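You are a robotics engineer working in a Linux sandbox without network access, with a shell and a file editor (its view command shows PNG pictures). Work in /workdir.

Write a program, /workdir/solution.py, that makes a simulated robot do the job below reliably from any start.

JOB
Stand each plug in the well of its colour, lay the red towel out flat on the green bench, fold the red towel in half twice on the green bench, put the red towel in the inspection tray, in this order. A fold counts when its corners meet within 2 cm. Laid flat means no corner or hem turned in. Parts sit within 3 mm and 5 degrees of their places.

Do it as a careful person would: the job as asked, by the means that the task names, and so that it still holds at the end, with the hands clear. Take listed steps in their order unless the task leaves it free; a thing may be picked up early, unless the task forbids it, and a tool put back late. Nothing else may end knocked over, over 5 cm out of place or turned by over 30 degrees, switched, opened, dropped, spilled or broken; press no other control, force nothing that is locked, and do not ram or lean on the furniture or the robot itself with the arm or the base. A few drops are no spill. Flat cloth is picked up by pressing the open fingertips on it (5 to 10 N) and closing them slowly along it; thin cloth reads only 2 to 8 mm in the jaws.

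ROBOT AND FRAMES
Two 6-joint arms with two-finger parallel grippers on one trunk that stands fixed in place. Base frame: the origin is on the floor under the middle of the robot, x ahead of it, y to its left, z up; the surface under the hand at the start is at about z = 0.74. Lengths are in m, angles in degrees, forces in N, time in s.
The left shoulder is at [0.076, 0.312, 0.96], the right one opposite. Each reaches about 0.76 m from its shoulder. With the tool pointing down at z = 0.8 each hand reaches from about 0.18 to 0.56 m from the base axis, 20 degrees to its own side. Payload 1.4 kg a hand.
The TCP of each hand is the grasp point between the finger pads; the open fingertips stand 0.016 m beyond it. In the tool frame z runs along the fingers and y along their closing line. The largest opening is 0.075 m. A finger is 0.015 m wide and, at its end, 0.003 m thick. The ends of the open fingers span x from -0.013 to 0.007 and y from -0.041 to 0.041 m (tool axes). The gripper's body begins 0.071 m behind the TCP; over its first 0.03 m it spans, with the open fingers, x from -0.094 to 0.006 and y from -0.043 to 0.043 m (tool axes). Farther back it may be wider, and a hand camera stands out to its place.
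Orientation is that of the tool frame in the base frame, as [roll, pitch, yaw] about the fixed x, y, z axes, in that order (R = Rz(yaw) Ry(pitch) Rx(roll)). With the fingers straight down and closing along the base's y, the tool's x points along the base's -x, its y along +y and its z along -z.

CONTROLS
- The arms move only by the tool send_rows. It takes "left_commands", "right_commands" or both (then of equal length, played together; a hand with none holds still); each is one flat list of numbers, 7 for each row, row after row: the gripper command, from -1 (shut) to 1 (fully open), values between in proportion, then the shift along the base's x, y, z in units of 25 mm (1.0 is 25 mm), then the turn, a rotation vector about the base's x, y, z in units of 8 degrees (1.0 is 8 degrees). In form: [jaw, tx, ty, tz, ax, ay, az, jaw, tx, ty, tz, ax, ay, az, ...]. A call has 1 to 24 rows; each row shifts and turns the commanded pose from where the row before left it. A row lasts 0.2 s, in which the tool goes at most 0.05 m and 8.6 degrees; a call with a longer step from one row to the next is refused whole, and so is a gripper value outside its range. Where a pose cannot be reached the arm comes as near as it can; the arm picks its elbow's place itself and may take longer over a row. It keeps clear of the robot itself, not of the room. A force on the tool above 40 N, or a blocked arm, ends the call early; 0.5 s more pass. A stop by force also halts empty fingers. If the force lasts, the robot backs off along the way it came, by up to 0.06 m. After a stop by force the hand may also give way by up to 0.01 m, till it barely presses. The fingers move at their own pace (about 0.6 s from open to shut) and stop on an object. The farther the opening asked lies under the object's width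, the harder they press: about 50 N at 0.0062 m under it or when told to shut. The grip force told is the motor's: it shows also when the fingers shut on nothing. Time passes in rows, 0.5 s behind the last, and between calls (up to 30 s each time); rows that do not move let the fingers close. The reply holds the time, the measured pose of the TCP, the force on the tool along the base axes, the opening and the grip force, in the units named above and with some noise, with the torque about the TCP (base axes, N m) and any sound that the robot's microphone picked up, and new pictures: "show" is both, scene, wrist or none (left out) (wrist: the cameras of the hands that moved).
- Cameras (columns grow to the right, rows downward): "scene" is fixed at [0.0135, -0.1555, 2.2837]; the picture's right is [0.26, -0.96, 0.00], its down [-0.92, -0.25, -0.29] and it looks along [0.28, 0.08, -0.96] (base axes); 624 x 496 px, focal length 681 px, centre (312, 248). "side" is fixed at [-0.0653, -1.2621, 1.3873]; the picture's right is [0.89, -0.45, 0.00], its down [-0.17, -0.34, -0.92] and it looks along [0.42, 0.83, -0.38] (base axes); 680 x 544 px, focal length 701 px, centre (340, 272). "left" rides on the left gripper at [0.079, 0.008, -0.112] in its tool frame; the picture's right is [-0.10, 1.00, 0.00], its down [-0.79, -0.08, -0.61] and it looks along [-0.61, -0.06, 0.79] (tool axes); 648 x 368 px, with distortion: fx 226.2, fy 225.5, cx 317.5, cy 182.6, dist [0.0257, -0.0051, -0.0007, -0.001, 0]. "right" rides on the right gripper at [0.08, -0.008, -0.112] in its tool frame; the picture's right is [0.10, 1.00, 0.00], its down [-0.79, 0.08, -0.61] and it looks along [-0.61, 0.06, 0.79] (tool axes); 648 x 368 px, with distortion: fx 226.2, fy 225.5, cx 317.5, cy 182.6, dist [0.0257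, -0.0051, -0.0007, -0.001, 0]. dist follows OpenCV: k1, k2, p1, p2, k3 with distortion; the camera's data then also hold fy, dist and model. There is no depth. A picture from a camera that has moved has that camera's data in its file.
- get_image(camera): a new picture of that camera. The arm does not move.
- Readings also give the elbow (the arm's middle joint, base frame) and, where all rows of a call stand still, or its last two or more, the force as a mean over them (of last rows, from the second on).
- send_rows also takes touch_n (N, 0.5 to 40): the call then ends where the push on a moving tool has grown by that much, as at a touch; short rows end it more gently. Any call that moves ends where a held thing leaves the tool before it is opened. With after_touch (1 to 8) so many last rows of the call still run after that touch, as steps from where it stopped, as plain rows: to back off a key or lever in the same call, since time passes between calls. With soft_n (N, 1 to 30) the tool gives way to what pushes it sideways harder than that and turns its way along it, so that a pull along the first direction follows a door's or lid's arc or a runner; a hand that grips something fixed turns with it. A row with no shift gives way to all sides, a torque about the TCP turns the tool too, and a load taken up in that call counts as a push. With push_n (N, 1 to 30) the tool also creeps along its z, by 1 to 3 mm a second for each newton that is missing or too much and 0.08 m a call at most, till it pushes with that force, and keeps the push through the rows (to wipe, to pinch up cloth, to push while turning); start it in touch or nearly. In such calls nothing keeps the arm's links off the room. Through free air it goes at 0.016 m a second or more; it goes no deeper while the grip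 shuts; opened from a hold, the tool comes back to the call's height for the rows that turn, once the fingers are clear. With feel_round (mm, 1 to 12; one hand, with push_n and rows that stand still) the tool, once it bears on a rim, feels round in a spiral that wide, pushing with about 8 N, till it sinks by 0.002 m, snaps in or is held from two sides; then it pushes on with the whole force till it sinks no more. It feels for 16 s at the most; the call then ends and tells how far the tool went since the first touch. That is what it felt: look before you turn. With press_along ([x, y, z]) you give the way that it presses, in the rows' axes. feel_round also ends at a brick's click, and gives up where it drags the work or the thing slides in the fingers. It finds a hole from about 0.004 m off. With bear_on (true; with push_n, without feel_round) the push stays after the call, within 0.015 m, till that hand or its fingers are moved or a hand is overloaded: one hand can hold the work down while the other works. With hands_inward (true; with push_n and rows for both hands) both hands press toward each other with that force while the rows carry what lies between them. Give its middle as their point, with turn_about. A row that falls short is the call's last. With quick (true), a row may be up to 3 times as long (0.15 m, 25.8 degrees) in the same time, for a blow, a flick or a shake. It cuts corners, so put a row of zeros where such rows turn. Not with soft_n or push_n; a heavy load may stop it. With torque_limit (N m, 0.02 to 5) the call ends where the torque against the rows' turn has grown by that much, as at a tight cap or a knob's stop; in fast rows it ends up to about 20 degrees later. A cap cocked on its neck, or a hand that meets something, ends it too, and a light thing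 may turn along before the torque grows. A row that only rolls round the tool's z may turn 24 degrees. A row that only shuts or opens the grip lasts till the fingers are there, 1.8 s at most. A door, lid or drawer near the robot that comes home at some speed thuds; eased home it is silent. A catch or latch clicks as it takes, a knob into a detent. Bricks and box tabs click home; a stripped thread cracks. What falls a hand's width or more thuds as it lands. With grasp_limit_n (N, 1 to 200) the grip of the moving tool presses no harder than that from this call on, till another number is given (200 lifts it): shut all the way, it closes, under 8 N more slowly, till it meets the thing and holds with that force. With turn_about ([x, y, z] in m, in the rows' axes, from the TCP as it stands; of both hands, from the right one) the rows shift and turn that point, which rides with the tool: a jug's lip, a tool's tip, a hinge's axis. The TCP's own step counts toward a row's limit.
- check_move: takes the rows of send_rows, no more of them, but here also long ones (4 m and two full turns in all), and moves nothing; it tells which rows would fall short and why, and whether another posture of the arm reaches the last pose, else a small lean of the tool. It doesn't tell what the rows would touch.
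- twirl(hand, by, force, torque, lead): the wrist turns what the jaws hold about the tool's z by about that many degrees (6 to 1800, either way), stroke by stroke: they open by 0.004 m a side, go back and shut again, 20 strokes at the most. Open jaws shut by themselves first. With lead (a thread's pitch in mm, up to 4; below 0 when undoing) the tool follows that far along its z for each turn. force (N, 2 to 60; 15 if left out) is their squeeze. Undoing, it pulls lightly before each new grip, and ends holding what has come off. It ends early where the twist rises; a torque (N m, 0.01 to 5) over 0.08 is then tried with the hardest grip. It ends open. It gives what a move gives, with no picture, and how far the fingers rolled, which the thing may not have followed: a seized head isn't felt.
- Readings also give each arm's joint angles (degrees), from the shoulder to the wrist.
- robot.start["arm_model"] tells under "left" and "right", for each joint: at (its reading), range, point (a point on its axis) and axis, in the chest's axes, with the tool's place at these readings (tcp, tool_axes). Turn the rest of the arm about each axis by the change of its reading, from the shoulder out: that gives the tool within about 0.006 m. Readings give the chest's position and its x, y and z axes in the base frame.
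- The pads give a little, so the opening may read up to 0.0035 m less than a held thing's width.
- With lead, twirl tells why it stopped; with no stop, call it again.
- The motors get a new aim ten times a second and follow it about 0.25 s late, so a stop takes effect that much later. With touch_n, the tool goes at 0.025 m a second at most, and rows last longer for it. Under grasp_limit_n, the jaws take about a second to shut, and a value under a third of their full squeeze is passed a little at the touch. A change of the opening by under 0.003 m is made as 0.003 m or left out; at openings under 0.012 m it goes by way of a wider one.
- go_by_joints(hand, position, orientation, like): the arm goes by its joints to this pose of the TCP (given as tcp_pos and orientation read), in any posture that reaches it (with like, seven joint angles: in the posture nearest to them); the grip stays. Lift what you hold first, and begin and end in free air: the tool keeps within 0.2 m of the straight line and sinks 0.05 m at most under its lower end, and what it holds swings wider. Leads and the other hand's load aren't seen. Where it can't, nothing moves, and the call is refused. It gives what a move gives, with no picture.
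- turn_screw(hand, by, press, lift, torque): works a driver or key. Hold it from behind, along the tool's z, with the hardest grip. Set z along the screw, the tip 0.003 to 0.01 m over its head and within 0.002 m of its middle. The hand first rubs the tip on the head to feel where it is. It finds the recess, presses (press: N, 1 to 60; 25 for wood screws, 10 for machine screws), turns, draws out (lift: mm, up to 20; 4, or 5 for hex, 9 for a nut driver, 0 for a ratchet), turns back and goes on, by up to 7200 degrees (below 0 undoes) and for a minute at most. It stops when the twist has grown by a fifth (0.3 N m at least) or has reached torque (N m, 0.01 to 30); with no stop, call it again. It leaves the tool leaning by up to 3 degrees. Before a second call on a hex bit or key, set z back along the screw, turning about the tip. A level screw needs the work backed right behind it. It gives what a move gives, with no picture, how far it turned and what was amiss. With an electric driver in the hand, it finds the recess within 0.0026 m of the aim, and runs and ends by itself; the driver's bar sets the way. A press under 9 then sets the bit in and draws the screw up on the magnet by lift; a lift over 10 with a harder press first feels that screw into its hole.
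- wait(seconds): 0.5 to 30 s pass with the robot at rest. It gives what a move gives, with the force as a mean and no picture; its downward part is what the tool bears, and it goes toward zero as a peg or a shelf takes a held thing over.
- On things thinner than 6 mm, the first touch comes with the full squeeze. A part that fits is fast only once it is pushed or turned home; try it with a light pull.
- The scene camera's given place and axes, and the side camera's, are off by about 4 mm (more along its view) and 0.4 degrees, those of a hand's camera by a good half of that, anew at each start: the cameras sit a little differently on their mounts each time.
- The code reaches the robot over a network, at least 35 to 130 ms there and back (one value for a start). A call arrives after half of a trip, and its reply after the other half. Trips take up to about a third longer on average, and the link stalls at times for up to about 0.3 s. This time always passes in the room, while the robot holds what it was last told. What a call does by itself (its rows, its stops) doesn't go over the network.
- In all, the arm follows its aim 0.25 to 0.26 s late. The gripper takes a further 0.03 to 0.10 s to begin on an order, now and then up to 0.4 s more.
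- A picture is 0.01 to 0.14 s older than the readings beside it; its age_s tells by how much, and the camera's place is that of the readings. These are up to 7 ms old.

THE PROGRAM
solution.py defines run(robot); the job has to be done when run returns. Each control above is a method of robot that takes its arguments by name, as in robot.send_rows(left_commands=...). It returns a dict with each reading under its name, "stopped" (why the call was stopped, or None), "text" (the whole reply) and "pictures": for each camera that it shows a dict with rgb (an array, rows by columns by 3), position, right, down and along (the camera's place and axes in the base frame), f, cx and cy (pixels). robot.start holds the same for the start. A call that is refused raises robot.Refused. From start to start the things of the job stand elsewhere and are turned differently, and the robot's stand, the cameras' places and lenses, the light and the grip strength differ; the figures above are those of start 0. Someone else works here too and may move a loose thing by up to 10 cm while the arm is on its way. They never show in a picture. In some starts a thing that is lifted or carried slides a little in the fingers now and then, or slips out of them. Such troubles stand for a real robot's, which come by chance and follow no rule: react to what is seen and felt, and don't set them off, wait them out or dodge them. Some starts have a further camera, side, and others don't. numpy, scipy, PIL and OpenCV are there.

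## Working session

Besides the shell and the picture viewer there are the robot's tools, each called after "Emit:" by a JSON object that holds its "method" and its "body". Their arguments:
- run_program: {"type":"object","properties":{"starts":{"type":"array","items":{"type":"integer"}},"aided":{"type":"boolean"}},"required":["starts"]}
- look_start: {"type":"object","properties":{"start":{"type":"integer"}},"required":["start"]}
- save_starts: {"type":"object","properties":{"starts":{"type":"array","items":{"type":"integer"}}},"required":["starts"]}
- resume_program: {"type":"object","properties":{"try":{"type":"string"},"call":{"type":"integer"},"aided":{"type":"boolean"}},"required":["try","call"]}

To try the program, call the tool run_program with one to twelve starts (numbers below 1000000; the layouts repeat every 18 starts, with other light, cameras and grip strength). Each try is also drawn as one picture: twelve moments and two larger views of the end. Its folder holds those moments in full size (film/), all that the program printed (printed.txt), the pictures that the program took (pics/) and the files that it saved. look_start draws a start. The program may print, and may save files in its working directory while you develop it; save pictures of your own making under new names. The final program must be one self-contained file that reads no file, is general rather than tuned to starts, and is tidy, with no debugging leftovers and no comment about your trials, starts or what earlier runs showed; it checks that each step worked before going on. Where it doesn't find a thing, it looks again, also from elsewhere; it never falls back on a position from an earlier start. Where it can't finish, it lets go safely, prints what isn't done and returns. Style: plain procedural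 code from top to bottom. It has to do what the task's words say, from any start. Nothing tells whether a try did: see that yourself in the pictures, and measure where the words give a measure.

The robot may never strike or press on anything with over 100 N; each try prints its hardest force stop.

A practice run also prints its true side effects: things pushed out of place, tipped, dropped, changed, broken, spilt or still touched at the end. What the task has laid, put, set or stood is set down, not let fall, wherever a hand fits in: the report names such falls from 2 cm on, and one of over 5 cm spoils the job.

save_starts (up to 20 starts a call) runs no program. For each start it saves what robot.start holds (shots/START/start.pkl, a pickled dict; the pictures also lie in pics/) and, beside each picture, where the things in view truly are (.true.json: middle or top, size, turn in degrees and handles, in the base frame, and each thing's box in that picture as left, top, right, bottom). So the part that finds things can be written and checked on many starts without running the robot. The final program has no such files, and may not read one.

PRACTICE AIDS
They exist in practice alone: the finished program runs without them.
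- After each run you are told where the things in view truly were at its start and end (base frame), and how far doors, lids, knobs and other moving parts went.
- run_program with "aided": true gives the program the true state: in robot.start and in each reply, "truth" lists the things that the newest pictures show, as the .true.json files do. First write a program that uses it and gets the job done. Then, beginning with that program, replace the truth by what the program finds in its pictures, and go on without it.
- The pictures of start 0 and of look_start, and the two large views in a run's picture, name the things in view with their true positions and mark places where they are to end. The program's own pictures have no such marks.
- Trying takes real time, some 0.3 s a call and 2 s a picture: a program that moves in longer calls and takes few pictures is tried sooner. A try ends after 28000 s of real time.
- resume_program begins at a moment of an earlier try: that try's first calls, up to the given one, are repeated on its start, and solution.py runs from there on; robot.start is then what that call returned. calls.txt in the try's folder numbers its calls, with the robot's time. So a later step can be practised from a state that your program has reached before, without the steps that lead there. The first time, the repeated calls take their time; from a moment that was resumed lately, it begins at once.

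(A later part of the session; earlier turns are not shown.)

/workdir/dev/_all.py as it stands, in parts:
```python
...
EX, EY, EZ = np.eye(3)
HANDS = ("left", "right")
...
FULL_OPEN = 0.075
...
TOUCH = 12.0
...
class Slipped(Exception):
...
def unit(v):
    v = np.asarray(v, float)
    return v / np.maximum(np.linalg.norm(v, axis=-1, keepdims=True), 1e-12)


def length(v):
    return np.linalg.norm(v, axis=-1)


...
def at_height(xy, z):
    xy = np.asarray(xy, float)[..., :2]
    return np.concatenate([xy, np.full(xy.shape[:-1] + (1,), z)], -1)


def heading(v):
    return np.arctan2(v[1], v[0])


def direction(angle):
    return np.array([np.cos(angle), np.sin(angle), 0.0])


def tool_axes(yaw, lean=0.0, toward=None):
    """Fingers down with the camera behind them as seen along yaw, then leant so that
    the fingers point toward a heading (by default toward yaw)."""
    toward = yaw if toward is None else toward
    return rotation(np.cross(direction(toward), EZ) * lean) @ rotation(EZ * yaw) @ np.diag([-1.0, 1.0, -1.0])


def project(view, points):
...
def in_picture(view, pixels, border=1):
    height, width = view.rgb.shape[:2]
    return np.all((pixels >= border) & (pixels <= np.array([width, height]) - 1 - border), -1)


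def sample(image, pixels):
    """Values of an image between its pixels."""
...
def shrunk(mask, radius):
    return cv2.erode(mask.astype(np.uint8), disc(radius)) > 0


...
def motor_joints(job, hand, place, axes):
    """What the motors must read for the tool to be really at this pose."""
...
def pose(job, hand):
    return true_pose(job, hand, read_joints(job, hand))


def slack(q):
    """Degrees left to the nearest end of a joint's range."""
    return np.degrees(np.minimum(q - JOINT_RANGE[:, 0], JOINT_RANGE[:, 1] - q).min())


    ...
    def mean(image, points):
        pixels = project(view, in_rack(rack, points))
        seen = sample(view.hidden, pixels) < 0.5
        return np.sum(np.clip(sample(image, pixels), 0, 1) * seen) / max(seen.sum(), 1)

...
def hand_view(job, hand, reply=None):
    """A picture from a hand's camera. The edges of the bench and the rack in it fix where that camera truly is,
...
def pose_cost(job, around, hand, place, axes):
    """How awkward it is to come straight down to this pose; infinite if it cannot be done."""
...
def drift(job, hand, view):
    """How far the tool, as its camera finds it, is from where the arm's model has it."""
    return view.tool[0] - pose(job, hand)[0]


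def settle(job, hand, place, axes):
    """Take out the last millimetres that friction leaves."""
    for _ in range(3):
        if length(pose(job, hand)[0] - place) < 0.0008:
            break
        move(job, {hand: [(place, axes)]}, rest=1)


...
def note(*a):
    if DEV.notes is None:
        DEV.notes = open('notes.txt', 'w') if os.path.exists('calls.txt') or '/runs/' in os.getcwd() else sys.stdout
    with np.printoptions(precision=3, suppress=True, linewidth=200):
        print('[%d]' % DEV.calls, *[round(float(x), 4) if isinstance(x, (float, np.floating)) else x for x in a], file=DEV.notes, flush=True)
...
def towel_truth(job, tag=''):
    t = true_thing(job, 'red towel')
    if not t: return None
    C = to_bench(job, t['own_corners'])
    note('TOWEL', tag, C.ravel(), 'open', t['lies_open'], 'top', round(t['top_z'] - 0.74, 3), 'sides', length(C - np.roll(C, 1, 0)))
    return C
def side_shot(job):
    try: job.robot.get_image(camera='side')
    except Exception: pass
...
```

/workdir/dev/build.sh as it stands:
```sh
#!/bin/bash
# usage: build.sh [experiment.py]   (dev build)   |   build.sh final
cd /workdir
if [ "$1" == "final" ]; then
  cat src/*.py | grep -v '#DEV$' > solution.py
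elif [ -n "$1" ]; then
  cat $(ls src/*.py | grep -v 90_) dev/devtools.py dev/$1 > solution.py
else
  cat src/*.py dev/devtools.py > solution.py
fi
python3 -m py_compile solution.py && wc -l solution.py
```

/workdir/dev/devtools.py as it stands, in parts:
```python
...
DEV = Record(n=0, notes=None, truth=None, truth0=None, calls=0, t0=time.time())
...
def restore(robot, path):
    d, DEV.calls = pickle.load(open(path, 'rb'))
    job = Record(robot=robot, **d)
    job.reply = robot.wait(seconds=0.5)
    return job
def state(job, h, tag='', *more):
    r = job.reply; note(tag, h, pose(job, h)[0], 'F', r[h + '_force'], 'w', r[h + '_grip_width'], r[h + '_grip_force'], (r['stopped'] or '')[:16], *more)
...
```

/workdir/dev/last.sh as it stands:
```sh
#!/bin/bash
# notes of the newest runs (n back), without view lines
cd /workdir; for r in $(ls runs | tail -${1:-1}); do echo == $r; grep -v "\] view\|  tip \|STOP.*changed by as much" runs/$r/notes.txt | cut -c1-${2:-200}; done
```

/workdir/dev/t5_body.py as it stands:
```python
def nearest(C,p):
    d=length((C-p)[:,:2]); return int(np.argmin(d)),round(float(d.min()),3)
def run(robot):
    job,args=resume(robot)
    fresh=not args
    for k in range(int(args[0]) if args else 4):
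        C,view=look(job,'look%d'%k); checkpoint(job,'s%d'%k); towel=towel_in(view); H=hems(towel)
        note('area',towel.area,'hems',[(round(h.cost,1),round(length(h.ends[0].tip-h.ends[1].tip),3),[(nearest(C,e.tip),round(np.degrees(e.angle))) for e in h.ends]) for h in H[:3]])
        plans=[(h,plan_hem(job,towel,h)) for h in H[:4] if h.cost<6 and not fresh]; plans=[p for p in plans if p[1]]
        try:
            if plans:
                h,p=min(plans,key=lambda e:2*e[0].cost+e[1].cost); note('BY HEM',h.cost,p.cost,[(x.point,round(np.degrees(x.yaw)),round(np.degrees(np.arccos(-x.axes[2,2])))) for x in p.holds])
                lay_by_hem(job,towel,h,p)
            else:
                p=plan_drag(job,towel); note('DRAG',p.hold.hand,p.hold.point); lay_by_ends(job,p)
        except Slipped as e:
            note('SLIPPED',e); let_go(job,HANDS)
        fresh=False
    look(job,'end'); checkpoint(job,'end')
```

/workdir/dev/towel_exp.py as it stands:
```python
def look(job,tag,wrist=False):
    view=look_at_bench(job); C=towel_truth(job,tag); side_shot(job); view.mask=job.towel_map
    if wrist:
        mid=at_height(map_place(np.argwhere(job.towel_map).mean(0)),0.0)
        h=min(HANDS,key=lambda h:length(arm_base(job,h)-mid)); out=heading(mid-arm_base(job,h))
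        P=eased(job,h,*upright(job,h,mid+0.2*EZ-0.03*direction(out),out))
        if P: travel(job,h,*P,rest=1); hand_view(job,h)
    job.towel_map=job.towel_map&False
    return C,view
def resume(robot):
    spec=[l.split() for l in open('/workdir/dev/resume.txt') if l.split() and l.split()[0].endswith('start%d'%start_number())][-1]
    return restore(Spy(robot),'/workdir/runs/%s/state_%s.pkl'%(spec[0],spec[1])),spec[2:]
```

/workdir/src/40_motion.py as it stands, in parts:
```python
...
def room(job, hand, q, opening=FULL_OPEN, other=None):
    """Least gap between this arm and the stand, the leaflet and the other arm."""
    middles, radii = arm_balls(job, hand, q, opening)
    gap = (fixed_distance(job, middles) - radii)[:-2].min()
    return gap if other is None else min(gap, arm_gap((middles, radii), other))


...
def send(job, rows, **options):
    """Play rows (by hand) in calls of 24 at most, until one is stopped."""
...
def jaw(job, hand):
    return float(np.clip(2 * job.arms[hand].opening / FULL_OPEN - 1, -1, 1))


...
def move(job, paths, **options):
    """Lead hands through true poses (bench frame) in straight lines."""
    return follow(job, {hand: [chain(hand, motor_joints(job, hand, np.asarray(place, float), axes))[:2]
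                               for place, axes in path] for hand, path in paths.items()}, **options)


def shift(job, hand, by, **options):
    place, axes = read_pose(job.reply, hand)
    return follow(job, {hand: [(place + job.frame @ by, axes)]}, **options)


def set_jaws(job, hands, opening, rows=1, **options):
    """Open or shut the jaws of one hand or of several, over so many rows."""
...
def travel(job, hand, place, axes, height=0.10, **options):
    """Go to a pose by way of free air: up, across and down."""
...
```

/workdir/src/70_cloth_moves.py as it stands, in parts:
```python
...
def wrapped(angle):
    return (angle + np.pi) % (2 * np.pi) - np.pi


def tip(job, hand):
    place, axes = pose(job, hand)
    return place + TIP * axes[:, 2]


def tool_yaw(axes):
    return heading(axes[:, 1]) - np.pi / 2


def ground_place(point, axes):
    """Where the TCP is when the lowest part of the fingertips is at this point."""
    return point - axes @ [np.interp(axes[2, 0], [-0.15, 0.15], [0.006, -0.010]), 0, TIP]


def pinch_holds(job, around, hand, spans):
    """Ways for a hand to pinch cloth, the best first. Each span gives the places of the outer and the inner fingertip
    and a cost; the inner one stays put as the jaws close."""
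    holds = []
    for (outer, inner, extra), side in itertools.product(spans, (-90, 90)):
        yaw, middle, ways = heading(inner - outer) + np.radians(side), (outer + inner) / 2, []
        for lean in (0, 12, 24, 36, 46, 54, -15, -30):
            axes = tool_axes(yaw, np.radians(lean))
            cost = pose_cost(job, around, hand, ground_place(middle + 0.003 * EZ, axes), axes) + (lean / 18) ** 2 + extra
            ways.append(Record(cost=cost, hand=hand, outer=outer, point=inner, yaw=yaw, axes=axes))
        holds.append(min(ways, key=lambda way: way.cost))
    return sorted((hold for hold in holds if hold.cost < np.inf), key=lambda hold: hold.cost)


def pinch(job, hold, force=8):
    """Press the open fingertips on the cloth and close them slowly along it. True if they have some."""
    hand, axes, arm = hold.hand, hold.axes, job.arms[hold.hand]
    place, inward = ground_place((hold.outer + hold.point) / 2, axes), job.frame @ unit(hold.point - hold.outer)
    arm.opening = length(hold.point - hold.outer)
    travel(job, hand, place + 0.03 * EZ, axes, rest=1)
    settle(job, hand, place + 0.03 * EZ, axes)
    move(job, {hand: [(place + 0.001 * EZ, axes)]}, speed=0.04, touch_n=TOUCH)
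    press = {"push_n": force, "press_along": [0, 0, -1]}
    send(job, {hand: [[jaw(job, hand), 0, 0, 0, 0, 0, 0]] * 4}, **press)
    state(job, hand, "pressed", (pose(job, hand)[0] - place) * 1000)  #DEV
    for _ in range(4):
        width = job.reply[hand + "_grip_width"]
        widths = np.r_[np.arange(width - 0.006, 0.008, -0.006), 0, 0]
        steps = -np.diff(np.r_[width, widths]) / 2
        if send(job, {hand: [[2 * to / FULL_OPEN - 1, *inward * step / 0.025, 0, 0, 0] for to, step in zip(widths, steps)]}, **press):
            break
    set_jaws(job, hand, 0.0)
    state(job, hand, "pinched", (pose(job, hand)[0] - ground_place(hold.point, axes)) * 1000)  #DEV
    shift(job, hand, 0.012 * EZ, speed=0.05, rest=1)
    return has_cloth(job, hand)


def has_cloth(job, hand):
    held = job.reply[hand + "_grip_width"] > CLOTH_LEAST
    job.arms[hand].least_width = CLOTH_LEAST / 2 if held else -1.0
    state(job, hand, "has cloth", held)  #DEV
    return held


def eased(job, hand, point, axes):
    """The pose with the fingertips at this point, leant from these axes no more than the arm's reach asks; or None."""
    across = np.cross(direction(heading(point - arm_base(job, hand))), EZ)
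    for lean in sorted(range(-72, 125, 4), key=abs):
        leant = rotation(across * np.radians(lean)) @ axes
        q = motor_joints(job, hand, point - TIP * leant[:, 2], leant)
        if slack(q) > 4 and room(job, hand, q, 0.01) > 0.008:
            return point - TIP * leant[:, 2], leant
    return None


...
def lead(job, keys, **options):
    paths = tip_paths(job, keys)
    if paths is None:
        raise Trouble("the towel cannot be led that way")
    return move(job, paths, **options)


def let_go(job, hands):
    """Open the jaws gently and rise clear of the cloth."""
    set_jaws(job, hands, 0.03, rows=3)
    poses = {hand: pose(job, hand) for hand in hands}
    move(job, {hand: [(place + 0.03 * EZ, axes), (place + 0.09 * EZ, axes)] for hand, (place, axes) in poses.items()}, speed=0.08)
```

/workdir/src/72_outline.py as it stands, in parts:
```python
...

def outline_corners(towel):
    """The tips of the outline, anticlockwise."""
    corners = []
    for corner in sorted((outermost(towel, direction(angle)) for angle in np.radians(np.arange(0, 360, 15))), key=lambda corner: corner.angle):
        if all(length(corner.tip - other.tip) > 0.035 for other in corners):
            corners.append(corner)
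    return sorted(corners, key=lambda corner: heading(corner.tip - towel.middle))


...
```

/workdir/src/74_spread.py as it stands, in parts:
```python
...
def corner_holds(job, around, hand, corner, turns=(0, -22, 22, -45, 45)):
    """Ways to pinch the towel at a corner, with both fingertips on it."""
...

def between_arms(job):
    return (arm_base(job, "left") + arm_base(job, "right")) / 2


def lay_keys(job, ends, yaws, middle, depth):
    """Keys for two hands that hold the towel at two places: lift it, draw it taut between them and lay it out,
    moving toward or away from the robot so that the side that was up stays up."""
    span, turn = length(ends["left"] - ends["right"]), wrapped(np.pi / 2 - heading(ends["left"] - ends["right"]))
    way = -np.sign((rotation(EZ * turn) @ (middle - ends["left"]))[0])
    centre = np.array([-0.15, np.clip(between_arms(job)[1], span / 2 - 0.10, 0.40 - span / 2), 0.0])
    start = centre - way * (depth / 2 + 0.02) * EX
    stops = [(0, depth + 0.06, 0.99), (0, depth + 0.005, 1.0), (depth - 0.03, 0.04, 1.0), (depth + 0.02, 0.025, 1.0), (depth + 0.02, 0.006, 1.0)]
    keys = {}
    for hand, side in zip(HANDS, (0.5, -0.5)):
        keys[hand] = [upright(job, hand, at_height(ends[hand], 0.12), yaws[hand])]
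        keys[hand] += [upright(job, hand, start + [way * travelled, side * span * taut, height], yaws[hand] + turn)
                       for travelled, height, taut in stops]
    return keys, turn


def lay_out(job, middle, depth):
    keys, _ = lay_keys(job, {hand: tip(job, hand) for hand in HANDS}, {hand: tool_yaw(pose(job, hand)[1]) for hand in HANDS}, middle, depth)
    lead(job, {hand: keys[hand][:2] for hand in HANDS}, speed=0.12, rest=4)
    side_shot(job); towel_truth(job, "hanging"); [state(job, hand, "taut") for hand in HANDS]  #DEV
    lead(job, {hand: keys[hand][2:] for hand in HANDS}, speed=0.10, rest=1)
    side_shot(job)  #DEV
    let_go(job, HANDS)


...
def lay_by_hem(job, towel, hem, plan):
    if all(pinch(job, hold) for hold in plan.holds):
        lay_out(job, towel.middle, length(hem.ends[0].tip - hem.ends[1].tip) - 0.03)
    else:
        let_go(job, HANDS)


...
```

View /workdir/runs/014_start0/pics/442_side.png

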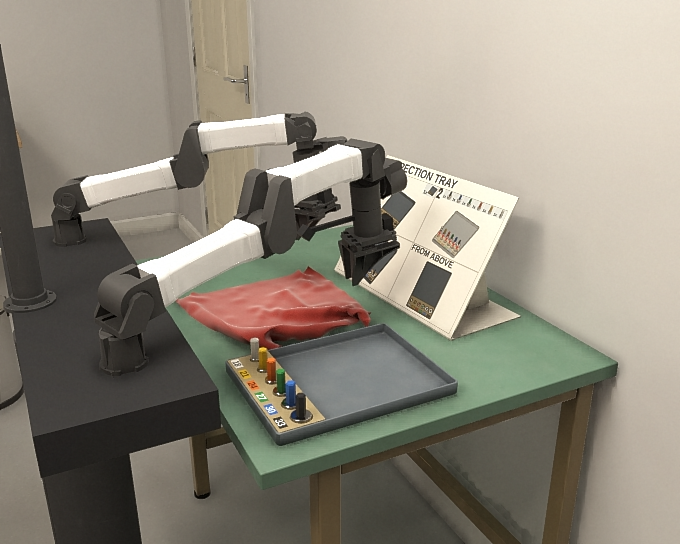

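```bash
cd /workdir; python3 - <<'EOF'
p='src/70_cloth_moves.py'; s=open(p).read()
s=s.replace('''        if slack(q) > 4 and room(job, hand, q, 0.01) > 0.008:
''','''        if slack(q) > 4 and elbow_is_bent(q, leant) and room(job, hand, q, 0.01) > 0.008:
''')
s=s.replace('''def pinch_holds(''','''def elbow_is_bent(q, axes):
    """A straight arm reads forces badly; the less the hand leans, the more easily it can bend the elbow by leaning."""
    return np.degrees(q[2]) > np.interp(-axes[2, 2], [0.3, 0.75, 1.0], [34, 48, 58])


def pinch_holds(''')
s=s.replace('''            cost = pose_cost(job, around, hand, ground_place(middle + 0.003 * EZ, axes), axes) + (lean / 18) ** 2 + extra
''','''            place = ground_place(middle + 0.003 * EZ, axes)
            cost = pose_cost(job, around, hand, place, axes) + (lean / 18) ** 2 + extra
            cost += 5 * (not elbow_is_bent(motor_joints(job, hand, place + 0.03 * EZ, axes), axes))
''')
s=s.replace('''    poses = {hand: pose(job, hand) for hand in hands}
    move(job, {hand: [(place + 0.03 * EZ, axes), (place + 0.09 * EZ, axes)] for hand, (place, axes) in poses.items()}, speed=0.08)
''','''    lead(job, {hand: [(tip(job, hand) + 0.09 * EZ, pose(job, hand)[1])] for hand in hands}, speed=0.08)
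''')
s=s.replace('''    set_jaws(job, hand, 0.0)
    state(job, hand, "pinched",''','''    state(job, hand, "closed")  #DEV
    set_jaws(job, hand, 0.0, grasp_limit_n=40)
    state(job, hand, "pinched",''')
open(p,'w').write(s)
p='dev/devtools.py'; s=open(p).read()
s=s.replace('''    job.reply = robot.wait(seconds=0.5)
''','''    job.reply = robot.wait(seconds=0.5); DEV.calls = int(open('/workdir/dev/call.txt').read() or DEV.calls)
    for h in HANDS:
        if job.reply[h + '_grip_width'] > 0.015: job.arms[h].opening = job.reply[h + '_grip_width']; job.arms[h].least_width = -1.0
''')
open(p,'w').write(s)
EOF
cat > dev/go.sh <<'EOF'
#!/bin/bash
# go.sh body.py RUN STATE [CALL] [args]: build an experiment that resumes from that state
cd /workdir; body=$1; run=$2; st=$3; call=$4; shift 4
[ "$call" == "-" ] && call=$(python3 -c "
import re;print([l.split('call')[1].split()[0] for l in open('runs/$run/notes.txt') if 'CHECKPOINT $st ' in l][-1])")
echo "$run $st $@" >> dev/resume.txt; echo $((call+1)) > dev/call.txt
cat dev/towel_exp.py dev/$body > dev/exp_now.py; dev/build.sh exp_now.py; echo resume $run call $call
EOF
chmod +x dev/go.sh; grep -n "" runs/014_start0/calls.txt | sed -n '1p;294,299p;$p'; dev/go.sh t5_body.py 014_start0 s3 390 3
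```

```text
1:1 0.1 s get_image
294:294 492.9 s get_image
295:295 493.9 s wait
296:296 494.0 s get_image
297:297 494.2 s get_image
298:298 496.4 s send_rows
299:299 499.8 s send_rows
396:396 681.8 s get_image
1891 solution.py
resume 014_start0 call 390
```

Emit:
{"method": "resume_program", "body": {"try": "014_start0", "call": 391, "aided": true}}

```text
start 0: the program ran to its end; ended at 883 s after 97 calls; force stops 2, the hardest at 40 N; side effects: none; picture: runs/015_start0/film.png
truly, at the start (base frame, m): white setting plug middle [0.318, 0.309, 0.768], turned -30.0 degrees; yellow setting plug middle [0.687, 0.296, 0.768], turned -27.0 degrees; orange setting plug middle [0.59, 0.326, 0.768], turned -151.0 degrees; green setting plug middle [0.267, 0.227, 0.768], turned 3.0 degrees; blue setting plug middle [0.408, 0.246, 0.768], turned -118.0 degrees; black setting plug middle [0.359, 0.365, 0.768], turned 67.0 degrees; red towel middle [0.366, 0.099, 0.758], its own corners [[0.391, 0.105, 0.741], [0.464, 0.021, 0.759], [0.309, 0.124, 0.751], [0.295, 0.215, 0.741]], 23% lying open; green bench top [0.548, -0.03, 0.74], turned -90.0 degrees; inspection tray top [0.447, -0.32, 0.744], turned -90.0 degrees; inspection tray middle [0.408, -0.32, 0.752], turned -90.0 degrees; inspection leaflet middle [0.744, -0.063, 0.873], turned -84.0 degrees
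truly, at the end (base frame, m): white setting plug middle [0.294, -0.218, 0.776], turned -135.0 degrees; yellow setting plug middle [0.294, -0.258, 0.776], turned -31.0 degrees; orange setting plug middle [0.294, -0.298, 0.776], turned 150.0 degrees; green setting plug middle [0.294, -0.338, 0.776], turned -14.0 degrees; blue setting plug middle [0.294, -0.378, 0.776], turned 136.0 degrees; black setting plug middle [0.294, -0.418, 0.776], turned -107.0 degrees; red towel middle [0.357, 0.042, 0.743], its own corners [[0.259, -0.156, 0.747], [0.476, -0.066, 0.741], [0.496, 0.233, 0.755], [0.273, 0.195, 0.741]], 80% lying open; green bench top [0.548, -0.03, 0.74], turned -90.0 degrees; inspection tray top [0.447, -0.32, 0.744], turned -90.0 degrees; inspection tray middle [0.408, -0.32, 0.752], turned -90.0 degrees
```

```bash
cd /workdir; dev/last.sh 1 260; python3 dev/tw.py 1 side,scene 6 230
```

```text
== 015_start0
[366] STOP stopped (right hand): the force on the tool passed its limit at 40 N (the readings are from after the stop); t
[393] STOP stopped in row 1 (right hand): the force on the tool passed its limit at 40 N (the readings are from after the
[396] TOWEL look0 [-0.176 -0.122  0.001  0.007 -0.129  0.001  0.016  0.18   0.021 -0.305  0.172  0.006] open 0.78 top 0.04 sides [0.321 0.183 0.31  0.321]
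[397] CHECKPOINT s0 call 397 clock 692.4
[397] area 0.0943 hems [(np.float64(1.6), np.float64(0.324), [((3, 0.006), 110), ((0, 0.025), 102)]), (np.float64(2.8), np.float64(0.321), [((2, 0.003), 129), ((3, 0.006), 110)]), (np.float64(3.8), np.float64(0.304), [((1, 0.01), 80), ((2, 0.003), 129)])]
[397] BY HEM 1.5683 0.3152 [(array([-0.25 ,  0.155,  0.   ]), -83, 0), (array([-0.209, -0.081,  0.   ]), 24, 0)]
[404] pressed left [-0.27   0.154  0.017] F [0.7, -0.1, 9.9] w 0.0398 0.0  [ 0.006 -1.166  1.347]
[405] closed left [-0.257  0.159  0.017] F [-3.1, 0.6, 8.7] w 0.0023 17.4 
[406] pinched left [-0.257  0.159  0.017] F [-2.5, 1.7, 7.9] w 0.002 50.3  [-6.934  1.602  1.274]
[407] has cloth left [-0.252  0.155  0.026] F [0.8, -0.5, -1.2] w 0.002 50.0  True
[411] pressed right [-0.203 -0.1    0.017] F [-1.6, -0.4, 9.5] w 0.0402 0.2  [-0.106  0.062  1.152]
[412] closed right [-0.21  -0.09   0.017] F [0.7, -2.0, 10.7] w 0.0035 9.1 
[413] pinched right [-0.211 -0.09   0.017] F [2.7, -1.8, 11.2] w 0.0027 50.4  [ 0.468 -8.504  0.992]
[414] has cloth right [-0.21  -0.085  0.023] F [0.8, 0.5, -1.6] w 0.0027 50.0  True
[417] TOWEL hanging [ 0.035 -0.08   0.344  0.    -0.117  0.168  0.083  0.103  0.081  0.009  0.163  0.322] open 0.2 top 0.389 sides [0.245 0.183 0.251 0.259]
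[417] taut left [0.007 0.153 0.363] F [2.4, -1.2, 1.1] w 0.002 49.6 
[417] taut right [ 0.004 -0.094  0.366] F [-1.8, -0.1, -1.9] w 0.0027 49.5 
[425] TOWEL look1 [-0.279 -0.09   0.001 -0.091 -0.106  0.001 -0.011  0.152  0.017 -0.307  0.17   0.001] open 0.75 top 0.035 sides [0.262 0.189 0.271 0.297]
[426] CHECKPOINT s1 call 426 clock 753.0
[426] area 0.0911 hems [(np.float64(0.5), np.float64(0.292), [((2, 0.001), 115), ((3, 0.01), 95)]), (np.float64(4.4), np.float64(0.286), [((1, 0.051), 133), ((2, 0.001), 115)]), (np.float64(9.3), np.float64(0.267), [((3, 0.01), 95), ((0, 0.057), 146)])]
[426] BY HEM 4.4023 0.6025 [(array([-0.043,  0.102,  0.   ]), -22, 12), (array([-0.069, -0.083,  0.   ]), 5, 0)]
[431] pressed left [-0.032  0.12   0.017] F [-4.3, 0.7, 7.4] w 0.0402 0.0  [1.212 0.413 0.257]
[432] closed left [-0.035  0.105  0.017] F [-0.7, 3.1, 8.8] w 0.002 50.3 
[433] pinched left [-0.035  0.105  0.017] F [-1.8, 2.3, 9.3] w 0.002 49.8  [5.554 3.964 0.254]
[434] has cloth left [-0.037  0.103  0.022] F [-1.3, 1.0, 0.0] w 0.002 49.7  True
[440] pressed right [-0.068 -0.103  0.016] F [-0.2, 0.1, 8.8] w 0.0398 0.1  [1.035 0.233 0.027]
[441] closed right [-0.071 -0.09   0.016] F [4.0, -1.0, 10.4] w 0.002 50.4 
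[442] pinched right [-0.071 -0.09   0.016] F [2.7, -0.8, 10.5] w 0.002 50.5  [-0.446 -6.773 -0.058]
[443] has cloth right [-0.072 -0.087  0.019] F [0.1, 0.3, -0.9] w 0.002 50.5  True
[446] TOWEL hanging [-0.324 -0.11   0.034 -0.298 -0.039  0.277 -0.288  0.134  0.297 -0.305  0.18   0.046] open 0.18 top 0.329 sides [0.291 0.254 0.174 0.256]
[446] taut left [-0.301  0.127  0.33 ] F [1.2, 0.3, -1.2] w 0.002 50.1 
[446] taut right [-0.298 -0.064  0.331] F [0.5, -0.4, -0.3] w 0.002 50.2 
[455] TOWEL look2 [-0.331 -0.164  0.001 -0.034 -0.035  0.001 -0.01   0.16   0.019 -0.255  0.156  0.001] open 0.83 top 0.026 sides [0.329 0.324 0.197 0.246]
[456] CHECKPOINT s2 call 456 clock 814.1
[456] area 0.1029 hems [(np.float64(0.9), np.float64(0.358), [((0, 0.008), 103), ((1, 0.064), 97)]), (np.float64(2.4), np.float64(0.346), [((3, 0.036), 118), ((0, 0.008), 103)]), (np.float64(8.9), np.float64(0.284), [((2, 0.019), 144), ((3, 0.036), 118)])]
[456] BY HEM 2.4479 1.1123 [(array([-0.23 ,  0.159,  0.   ]), -98, 0), (array([-0.277, -0.139,  0.   ]), 90, 0)]
[462] pressed left [-0.249  0.165  0.017] F [-0.6, -0.2, 11.1] w 0.0398 0.0  [0.085 0.235 1.493]
[463] closed left [-0.237  0.167  0.018] F [-2.3, 0.4, 7.9] w 0.002 49.7 
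[464] pinched left [-0.237  0.167  0.018] F [-2.6, 1.0, 9.0] w 0.002 50.0  [-7.637  5.7    1.963]
[465] has cloth left [-0.231  0.162  0.026] F [0.2, -0.7, -1.1] w 0.002 50.0  True
[472] pressed right [-0.296 -0.142  0.018] F [-2.3, 1.7, 9.5] w 0.0394 0.0  [ 0.289 -0.593  1.523]
[473] closed right [-0.284 -0.145  0.018] F [-3.0, 0.1, 9.2] w 0.002 49.9 
[474] pinched right [-0.283 -0.145  0.018] F [-2.9, 0.4, 8.1] w 0.002 50.0  [-6.547 -4.012  1.989]
[475] has cloth right [-0.278 -0.142  0.027] F [-0.6, 0.0, -1.3] w 0.002 49.6  True
[478] TOWEL hanging [ 0.021 -0.117  0.367  0.002 -0.063  0.097  0.066  0.246  0.13   0.031  0.21   0.32 ] open 0.14 top 0.386 sides [0.331 0.276 0.317 0.197]
[478] taut left [0.016 0.208 0.386] F [1.7, -0.5, 0.3] w 0.002 49.6 
[478] taut right [ 0.016 -0.1    0.389] F [-3.0, -1.1, -1.7] w 0.002 50.1 
[486] TOWEL end [-0.289 -0.126  0.007 -0.072 -0.036  0.001 -0.052  0.263  0.015 -0.275  0.225  0.001] open 0.8 top 0.028 sides [0.351 0.235 0.3   0.227]
[487] CHECKPOINT end call 487 clock 882.9
14
```

View /workdir/dev/a.png

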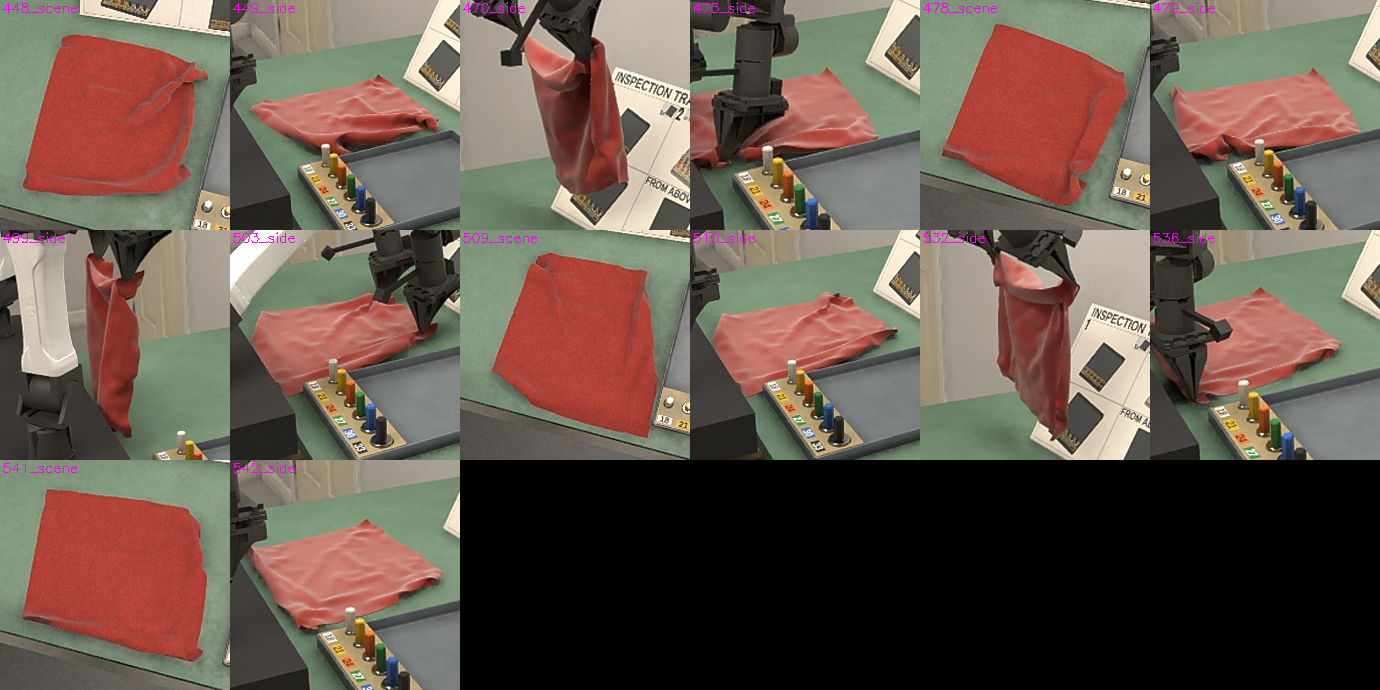

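```bash
cd /workdir; python3 - <<'EOF'
p='src/70_cloth_moves.py'; s=open(p).read()
a=s.index('def pinch_holds('); b=s.index('def has_cloth')
s=s[:a]+'''def pinch_holds(job, around, hand, spots):
    """Ways for a hand to pinch cloth, the best first. Each spot gives a point, the heading that the jaws close along,
    their opening and a cost."""
    holds = []
    for spot, side in itertools.product(spots, (-90, 90)):
        yaw, ways = spot.closing + np.radians(side), []
        for lean in (0, 12, 24, 36, 46, 54, -15, -30):
            axes = tool_axes(yaw, np.radians(lean))
            place = ground_place(spot.point + 0.003 * EZ, axes)
            cost = pose_cost(job, around, hand, place, axes) + (lean / 18) ** 2 + spot.cost
            cost += 5 * (not elbow_is_bent(motor_joints(job, hand, place + 0.03 * EZ, axes), axes))
            ways.append(Record(**{**vars(spot), "cost": cost}, hand=hand, yaw=yaw, axes=axes))
        holds.append(min(ways, key=lambda way: way.cost))
    return sorted((hold for hold in holds if hold.cost < np.inf), key=lambda hold: hold.cost)


def pinch(job, hold, force=8):
    """Press the open fingertips on the cloth and close them slowly along it. True if they have some.
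    The hold's corner is looked at once more from close by, as it may have moved."""
    hand, axes, place = hold.hand, hold.axes, ground_place(hold.point, hold.axes)
    job.arms[hand].opening = hold.opening
    travel(job, hand, place + 0.07 * EZ, axes, rest=1)
    view = hand_view(job, hand)
    moved = corner_shift(view, hold.corner)
    note("corner moved", moved, "drift", drift(job, hand, view), towel_truth(job, "hover") is None)  #DEV
    if moved is None:
        return False
    place = place + moved - at_height(drift(job, hand, view), 0.0)
    move(job, {hand: [(place + 0.025 * EZ, axes)]}, speed=0.08, rest=1)
    settle(job, hand, place + 0.025 * EZ, axes)
    move(job, {hand: [(place + 0.001 * EZ, axes)]}, speed=0.04, touch_n=TOUCH)
    press = {"push_n": force, "press_along": [0, 0, -1]}
    send(job, {hand: [[jaw(job, hand), 0, 0, 0, 0, 0, 0]] * 4}, **press)
    pressed = (pose(job, hand)[0] - place) * 1000  #DEV
    for _ in range(4):
        widths = np.r_[np.arange(job.reply[hand + "_grip_width"] - 0.006, 0.008, -0.006), 0, 0]
        if send(job, {hand: [[2 * width / FULL_OPEN - 1, 0, 0, 0, 0, 0, 0] for width in widths]}, **press):
            break
    set_jaws(job, hand, 0.0, grasp_limit_n=40)
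    state(job, hand, "pinched", pressed, (pose(job, hand)[0] - place) * 1000)  #DEV
    shift(job, hand, 0.015 * EZ, speed=0.05, rest=1)
    return has_cloth(job, hand)


'''+s[b:]
s=s.replace('''    state(job, hand, "has cloth", held)  #DEV
''','')
open(p,'w').write(s)

p='src/72_outline.py'; s=open(p).read()
s=s.replace('''def outline_corners(''','''def corner_shift(view, corner):
    """How far from its known place a close view shows a corner; None if it doesn't show it."""
    steps = np.arange(-0.05, 0.05, 0.001)
    points = corner.tip + at_height(np.stack(np.meshgrid(steps, steps), -1), 0.003)
    pixels = project(view, points)
    red = shrunk((sample(view.red, pixels) > 0.5) & (sample(view.hidden, pixels) < 0.5) & in_picture(view, pixels), 1)
    offsets = at_height(points[red] - corner.tip, 0.0)
    if len(offsets) < 100:
        return None
    out = -offsets @ corner.inward - 0.25 * np.abs(offsets @ np.cross(EZ, corner.inward))
    moved = offsets[out > out.max() - 0.002].mean(0)
    return moved - 0.001 * corner.inward if length(moved) < 0.04 else None


def outline_corners(''')
open(p,'w').write(s)

p='src/74_spread.py'; s=open(p).read()
a=s.index('PINCH = '); b=s.index('def between_arms')
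s=s[:a]+'''def corner_holds(job, around, hand, corner):
    """Ways to pinch a corner of the towel, with the jaws closing more or less across it."""
    spots = []
    for turn in np.radians([0, -20, 20, -40, 40]):
        closing = heading(corner.inward) + np.pi / 2 + turn
        point = corner.tip + 0.022 * corner.inward - 0.012 * np.sin(turn) * direction(closing)
        spots.append(Record(point=point, closing=closing, opening=0.045, cost=(turn / 0.5) ** 2, corner=corner))
    return pinch_holds(job, around, hand, spots)


'''+s[b:]
s=s.replace('''    keys, _ = lay_keys(job, {hand: tip(job, hand) for hand in HANDS}, {hand: tool_yaw(pose(job, hand)[1]) for hand in HANDS}, middle, depth)
    lead(job, {hand: keys[hand][:2] for hand in HANDS}, speed=0.12, rest=4)
    side_shot(job); towel_truth(job, "hanging"); [state(job, hand, "taut") for hand in HANDS]  #DEV
''','''    ends, yaws = {hand: tip(job, hand) for hand in HANDS}, {hand: tool_yaw(pose(job, hand)[1]) for hand in HANDS}
    keys, _ = lay_keys(job, ends, yaws, middle, depth)
    lead(job, {hand: keys[hand][:2] for hand in HANDS}, speed=0.12, rest=1)
    keys, _ = lay_keys(job, ends, yaws, middle, depth, draw_taut(job))
    side_shot(job); towel_truth(job, "hanging")  #DEV
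''')
s=s.replace('def lay_keys(job, ends, yaws, middle, depth):','def lay_keys(job, ends, yaws, middle, depth, span=None):')
s=s.replace('''    span, turn = length(ends["left"] - ends["right"]), wrapped(np.pi / 2 - heading(ends["left"] - ends["right"]))''','''    span, turn = span or length(ends["left"] - ends["right"]), wrapped(np.pi / 2 - heading(ends["left"] - ends["right"]))''')
s=s.replace('''def lay_out(''','''def draw_taut(job):
    for step in range(14):
        line = unit(tip(job, "left") - tip(job, "right"))
        send(job, {hand: [[-1, *job.frame @ line * side * 0.1, 0, 0, 0]] * 2 + [[-1, 0, 0, 0, 0, 0, 0]] * 2 for hand, side in zip(HANDS, (1, -1))})
        pulls = [-side * np.array(job.reply[hand + "_force"]) @ job.frame @ line for hand, side in zip(HANDS, (1, -1))]
        note("  span", length(tip(job, "left") - tip(job, "right")), np.array(pulls), [job.reply[hand + "_grip_width"] for hand in HANDS])
        if min(pulls) > 6:
            break
    return length(tip(job, "left") - tip(job, "right")) - 0.004


def lay_out(''')
s=s.replace('''    if all(pinch(job, hold) for hold in plan.holds):
        lay_out(job, towel.middle, length(hem.ends[0].tip - hem.ends[1].tip) - 0.03)
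    else:
        let_go(job, HANDS)
''','''    first, second = plan.holds
    if pinch(job, first) and shift(job, first.hand, 0.02 * unit(second.point - first.point), speed=0.05) and pinch(job, second):
        lay_out(job, towel.middle, 0.32)
    else:
        let_go(job, HANDS)
''')
open(p,'w').write(s)
EOF
dev/go.sh t5_body.py 015_start0 end - 2
```

```text
1920 solution.py
resume 015_start0 call 487
```

Emit:
{"method": "resume_program", "body": {"try": "015_start0", "call": 487, "aided": true}}

```text
start 0: the program ran to its end; ended at 1038 s after 87 calls; force stops 2, the hardest at 40 N; side effects: none; picture: runs/016_start0/film.png
truly, at the start (base frame, m): white setting plug middle [0.318, 0.309, 0.768], turned -30.0 degrees; yellow setting plug middle [0.687, 0.296, 0.768], turned -27.0 degrees; orange setting plug middle [0.59, 0.326, 0.768], turned -151.0 degrees; green setting plug middle [0.267, 0.227, 0.768], turned 3.0 degrees; blue setting plug middle [0.408, 0.246, 0.768], turned -118.0 degrees; black setting plug middle [0.359, 0.365, 0.768], turned 67.0 degrees; red towel middle [0.366, 0.099, 0.758], its own corners [[0.391, 0.105, 0.741], [0.464, 0.021, 0.759], [0.309, 0.124, 0.751], [0.295, 0.215, 0.741]], 23% lying open; green bench top [0.548, -0.03, 0.74], turned -90.0 degrees; inspection tray top [0.447, -0.32, 0.744], turned -90.0 degrees; inspection tray middle [0.408, -0.32, 0.752], turned -90.0 degrees; inspection leaflet middle [0.744, -0.063, 0.873], turned -84.0 degrees
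truly, at the end (base frame, m): white setting plug middle [0.294, -0.218, 0.776], turned -135.0 degrees; yellow setting plug middle [0.294, -0.258, 0.776], turned -31.0 degrees; orange setting plug middle [0.294, -0.298, 0.776], turned 150.0 degrees; green setting plug middle [0.294, -0.338, 0.776], turned -14.0 degrees; blue setting plug middle [0.294, -0.378, 0.776], turned 136.0 degrees; black setting plug middle [0.294, -0.418, 0.776], turned -107.0 degrees; red towel middle [0.343, 0.053, 0.744], its own corners [[0.251, -0.143, 0.741], [0.464, -0.066, 0.741], [0.472, 0.245, 0.756], [0.255, 0.188, 0.741]], 75% lying open; green bench top [0.548, -0.03, 0.74], turned -90.0 degrees; inspection tray top [0.447, -0.32, 0.744], turned -90.0 degrees; inspection tray middle [0.408, -0.32, 0.752], turned -90.0 degrees
```

```bash
cd /workdir; dev/last.sh 1 230; python3 dev/tw.py 1 side,scene,left,right 6 230
```

```text
== 016_start0
[489] TOWEL look0 [-0.289 -0.126  0.007 -0.072 -0.036  0.001 -0.052  0.263  0.015 -0.275  0.225  0.001] open 0.8 top 0.028 sides [0.351 0.235 0.3   0.227]
[490] CHECKPOINT s0 call 490 clock 884.0
[490] area 0.0974 hems [(np.float64(0.4), np.float64(0.347), [((3, 0.037), 105), ((0, 0.014), 108)]), (np.float64(2.8), np.float64(0.262), [((2, 0.001), 110), ((3, 0.037), 105)]), (np.float64(8.1), np.float64(0.283), [((1, 0.058),
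[490] BY HEM 0.3789 2.0194 [(array([-0.291,  0.218,  0.   ]), -58, 15), (array([-0.285, -0.097,  0.   ]), 84, 0)]
[493] TOWEL hover [-0.289 -0.126  0.007 -0.072 -0.036  0.001 -0.052  0.263  0.015 -0.275  0.225  0.001] open 0.8 top 0.028 sides [0.351 0.235 0.3   0.227]
[493] corner moved [-0.005 -0.002  0.   ] drift [-0.  0. -0.] False
[500] pinched left [-0.301  0.229  0.019] F [-0.7, 0.4, 10.1] w 0.0035 49.9  [-1.341  3.388  1.253] [-2.29   8.074  0.841]
[505] TOWEL hover [-0.296 -0.113  0.006 -0.077 -0.03   0.001 -0.083  0.283  0.014 -0.284  0.198  0.001] open 0.74 top 0.035 sides [0.311 0.234 0.313 0.219]
[505] corner moved [-0.005  0.009  0.   ] drift [-0.001  0.     0.   ] False
[512] pinched right [-0.29  -0.092  0.019] F [0.2, -0.5, 9.4] w 0.0023 49.7  [0.17  1.476 2.032] [-0.582 -1.085  2.567]
[516]   span 0.2998 [0.706 1.095] [0.0035, 0.0023]
[517]   span 0.3087 [1.012 1.39 ] [0.0035, 0.0023]
[518]   span 0.3176 [1.701 1.198] [0.0035, 0.0023]
[519]   span 0.3229 [3.208 3.188] [0.0035, 0.0023]
[520]   span 0.3271 [4.017 3.586] [0.0035, 0.0023]
[521]   span 0.3291 [4.295 3.612] [0.0035, 0.0023]
[522]   span 0.3315 [6.035 6.15 ] [0.0035, 0.0023]
[523] TOWEL hanging [ 0.038 -0.132  0.366  0.017 -0.073  0.148  0.069  0.213  0.177  0.039  0.19   0.376] open 0.11 top 0.41 sides [0.322 0.227 0.292 0.203]
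[531] TOWEL look1 [-0.314 -0.111  0.002 -0.103 -0.042  0.001 -0.075  0.261  0.016 -0.287  0.233  0.001] open 0.76 top 0.026 sides [0.345 0.222 0.305 0.214]
[532] CHECKPOINT s1 call 532 clock 964.7
[532] area 0.0927 hems [(np.float64(0.1), np.float64(0.344), [((3, 0.045), 95), ((0, 0.025), 92)]), (np.float64(4.2), np.float64(0.255), [((2, 0.001), 108), ((3, 0.045), 95)]), (np.float64(6.5), np.float64(0.284), [((1, 0.058), 14
[532] BY HEM 0.1025 4.7522 [(array([-0.311,  0.232,  0.   ]), -66, 15), (array([-0.317, -0.085,  0.   ]), 35, 30)]
[535] TOWEL hover [-0.314 -0.111  0.002 -0.103 -0.042  0.001 -0.075  0.261  0.016 -0.287  0.233  0.001] open 0.76 top 0.026 sides [0.345 0.222 0.305 0.214]
[535] corner moved [-0.004 -0.002  0.   ] drift [ 0.  0. -0.] False
[543] pinched left [-0.317  0.243  0.019] F [2.5, -2.5, 8.5] w 0.0043 46.2  [-0.94   3.308  0.744] [-0.568  8.066  0.673]
[548] TOWEL hover [-0.333 -0.105  0.001 -0.105 -0.04   0.001 -0.095  0.278  0.015 -0.3    0.209  0.001] open 0.73 top 0.028 sides [0.316 0.237 0.318 0.217]
[548] corner moved [-0.022  0.004  0.   ] drift [ 0.001  0.001 -0.   ] False
[554] pinched right [-0.342 -0.082  0.021] F [-0.5, -0.3, 0.4] w 0.0027 50.2  [-0.745 -0.276  4.867] [-1.555  0.232  2.496]
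[558]   span 0.312 [1.126 0.953] [0.0043, 0.0027]
[559]   span 0.319 [1.639 1.972] [0.0043, 0.0027]
[560]   span 0.3274 [2.141 1.748] [0.0043, 0.0027]
[561]   span 0.3308 [3.132 3.464] [0.0043, 0.0027]
[562]   span 0.3335 [3.819 4.766] [0.0043, 0.0027]
[563]   span 0.3361 [4.73  5.183] [0.0043, 0.0027]
[564]   span 0.3391 [6.429 6.469] [0.0043, 0.0027]
[565] TOWEL hanging [ 0.03  -0.113  0.376  0.021 -0.084  0.172  0.067  0.236  0.184  0.038  0.198  0.377] open 0.11 top 0.416 sides [0.311 0.206 0.324 0.199]
[573] TOWEL end [-0.297 -0.113  0.001 -0.084 -0.036  0.001 -0.076  0.275  0.016 -0.293  0.218  0.001] open 0.75 top 0.023 sides [0.331 0.226 0.311 0.225]
[574] CHECKPOINT end call 574 clock 1038.1
15
```

View /workdir/dev/a.png

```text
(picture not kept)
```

```bash
cd /workdir; sed -i 's/    note("corner moved", moved, "drift", drift(job, hand, view), towel_truth(job, "hover") is None)  #DEV/    note("corner moved", moved)  #DEV/; ' src/70_cloth_moves.py
python3 - <<'EOF'
p='/workdir/src/74_spread.py'; s=open(p).read()
s=s.replace('''        note("  span", length(tip(job, "left") - tip(job, "right")), np.array(pulls), [job.reply[hand + "_grip_width"] for hand in HANDS])
        if min(pulls) > 6:
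            break
''','''        if min(pulls) > 4:
            break
    note("  taut", step, length(tip(job, "left") - tip(job, "right")), np.array(pulls))  #DEV
''')
open(p,'w').write(s)
EOF
dev/go.sh t5_body.py 014_start0 s1 - 2
```

```text
1920 solution.py
resume 014_start0 call 333
```

Emit:
{"method": "resume_program", "body": {"try": "014_start0", "call": 333, "aided": true}}

```text
start 0: the program ran to its end; ended at 735 s after 86 calls; force stops 0; side effects: none; picture: runs/017_start0/film.png
truly, at the start (base frame, m): white setting plug middle [0.318, 0.309, 0.768], turned -30.0 degrees; yellow setting plug middle [0.687, 0.296, 0.768], turned -27.0 degrees; orange setting plug middle [0.59, 0.326, 0.768], turned -151.0 degrees; green setting plug middle [0.267, 0.227, 0.768], turned 3.0 degrees; blue setting plug middle [0.408, 0.246, 0.768], turned -118.0 degrees; black setting plug middle [0.359, 0.365, 0.768], turned 67.0 degrees; red towel middle [0.366, 0.099, 0.758], its own corners [[0.391, 0.105, 0.741], [0.464, 0.021, 0.759], [0.309, 0.124, 0.751], [0.295, 0.215, 0.741]], 23% lying open; green bench top [0.548, -0.03, 0.74], turned -90.0 degrees; inspection tray top [0.447, -0.32, 0.744], turned -90.0 degrees; inspection tray middle [0.408, -0.32, 0.752], turned -90.0 degrees; inspection leaflet middle [0.744, -0.063, 0.873], turned -84.0 degrees
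truly, at the end (base frame, m): white setting plug middle [0.294, -0.218, 0.776], turned -135.0 degrees; yellow setting plug middle [0.294, -0.258, 0.776], turned -31.0 degrees; orange setting plug middle [0.294, -0.298, 0.776], turned 150.0 degrees; green setting plug middle [0.294, -0.338, 0.776], turned -14.0 degrees; blue setting plug middle [0.294, -0.378, 0.776], turned 136.0 degrees; black setting plug middle [0.294, -0.418, 0.776], turned -107.0 degrees; red towel middle [0.379, 0.013, 0.743], its own corners [[0.253, -0.14, 0.741], [0.499, -0.179, 0.741], [0.571, 0.165, 0.741], [0.227, 0.2, 0.75]], 85% lying open; green bench top [0.548, -0.03, 0.74], turned -90.0 degrees; inspection tray top [0.447, -0.32, 0.744], turned -90.0 degrees; inspection tray middle [0.408, -0.32, 0.752], turned -90.0 degrees
```

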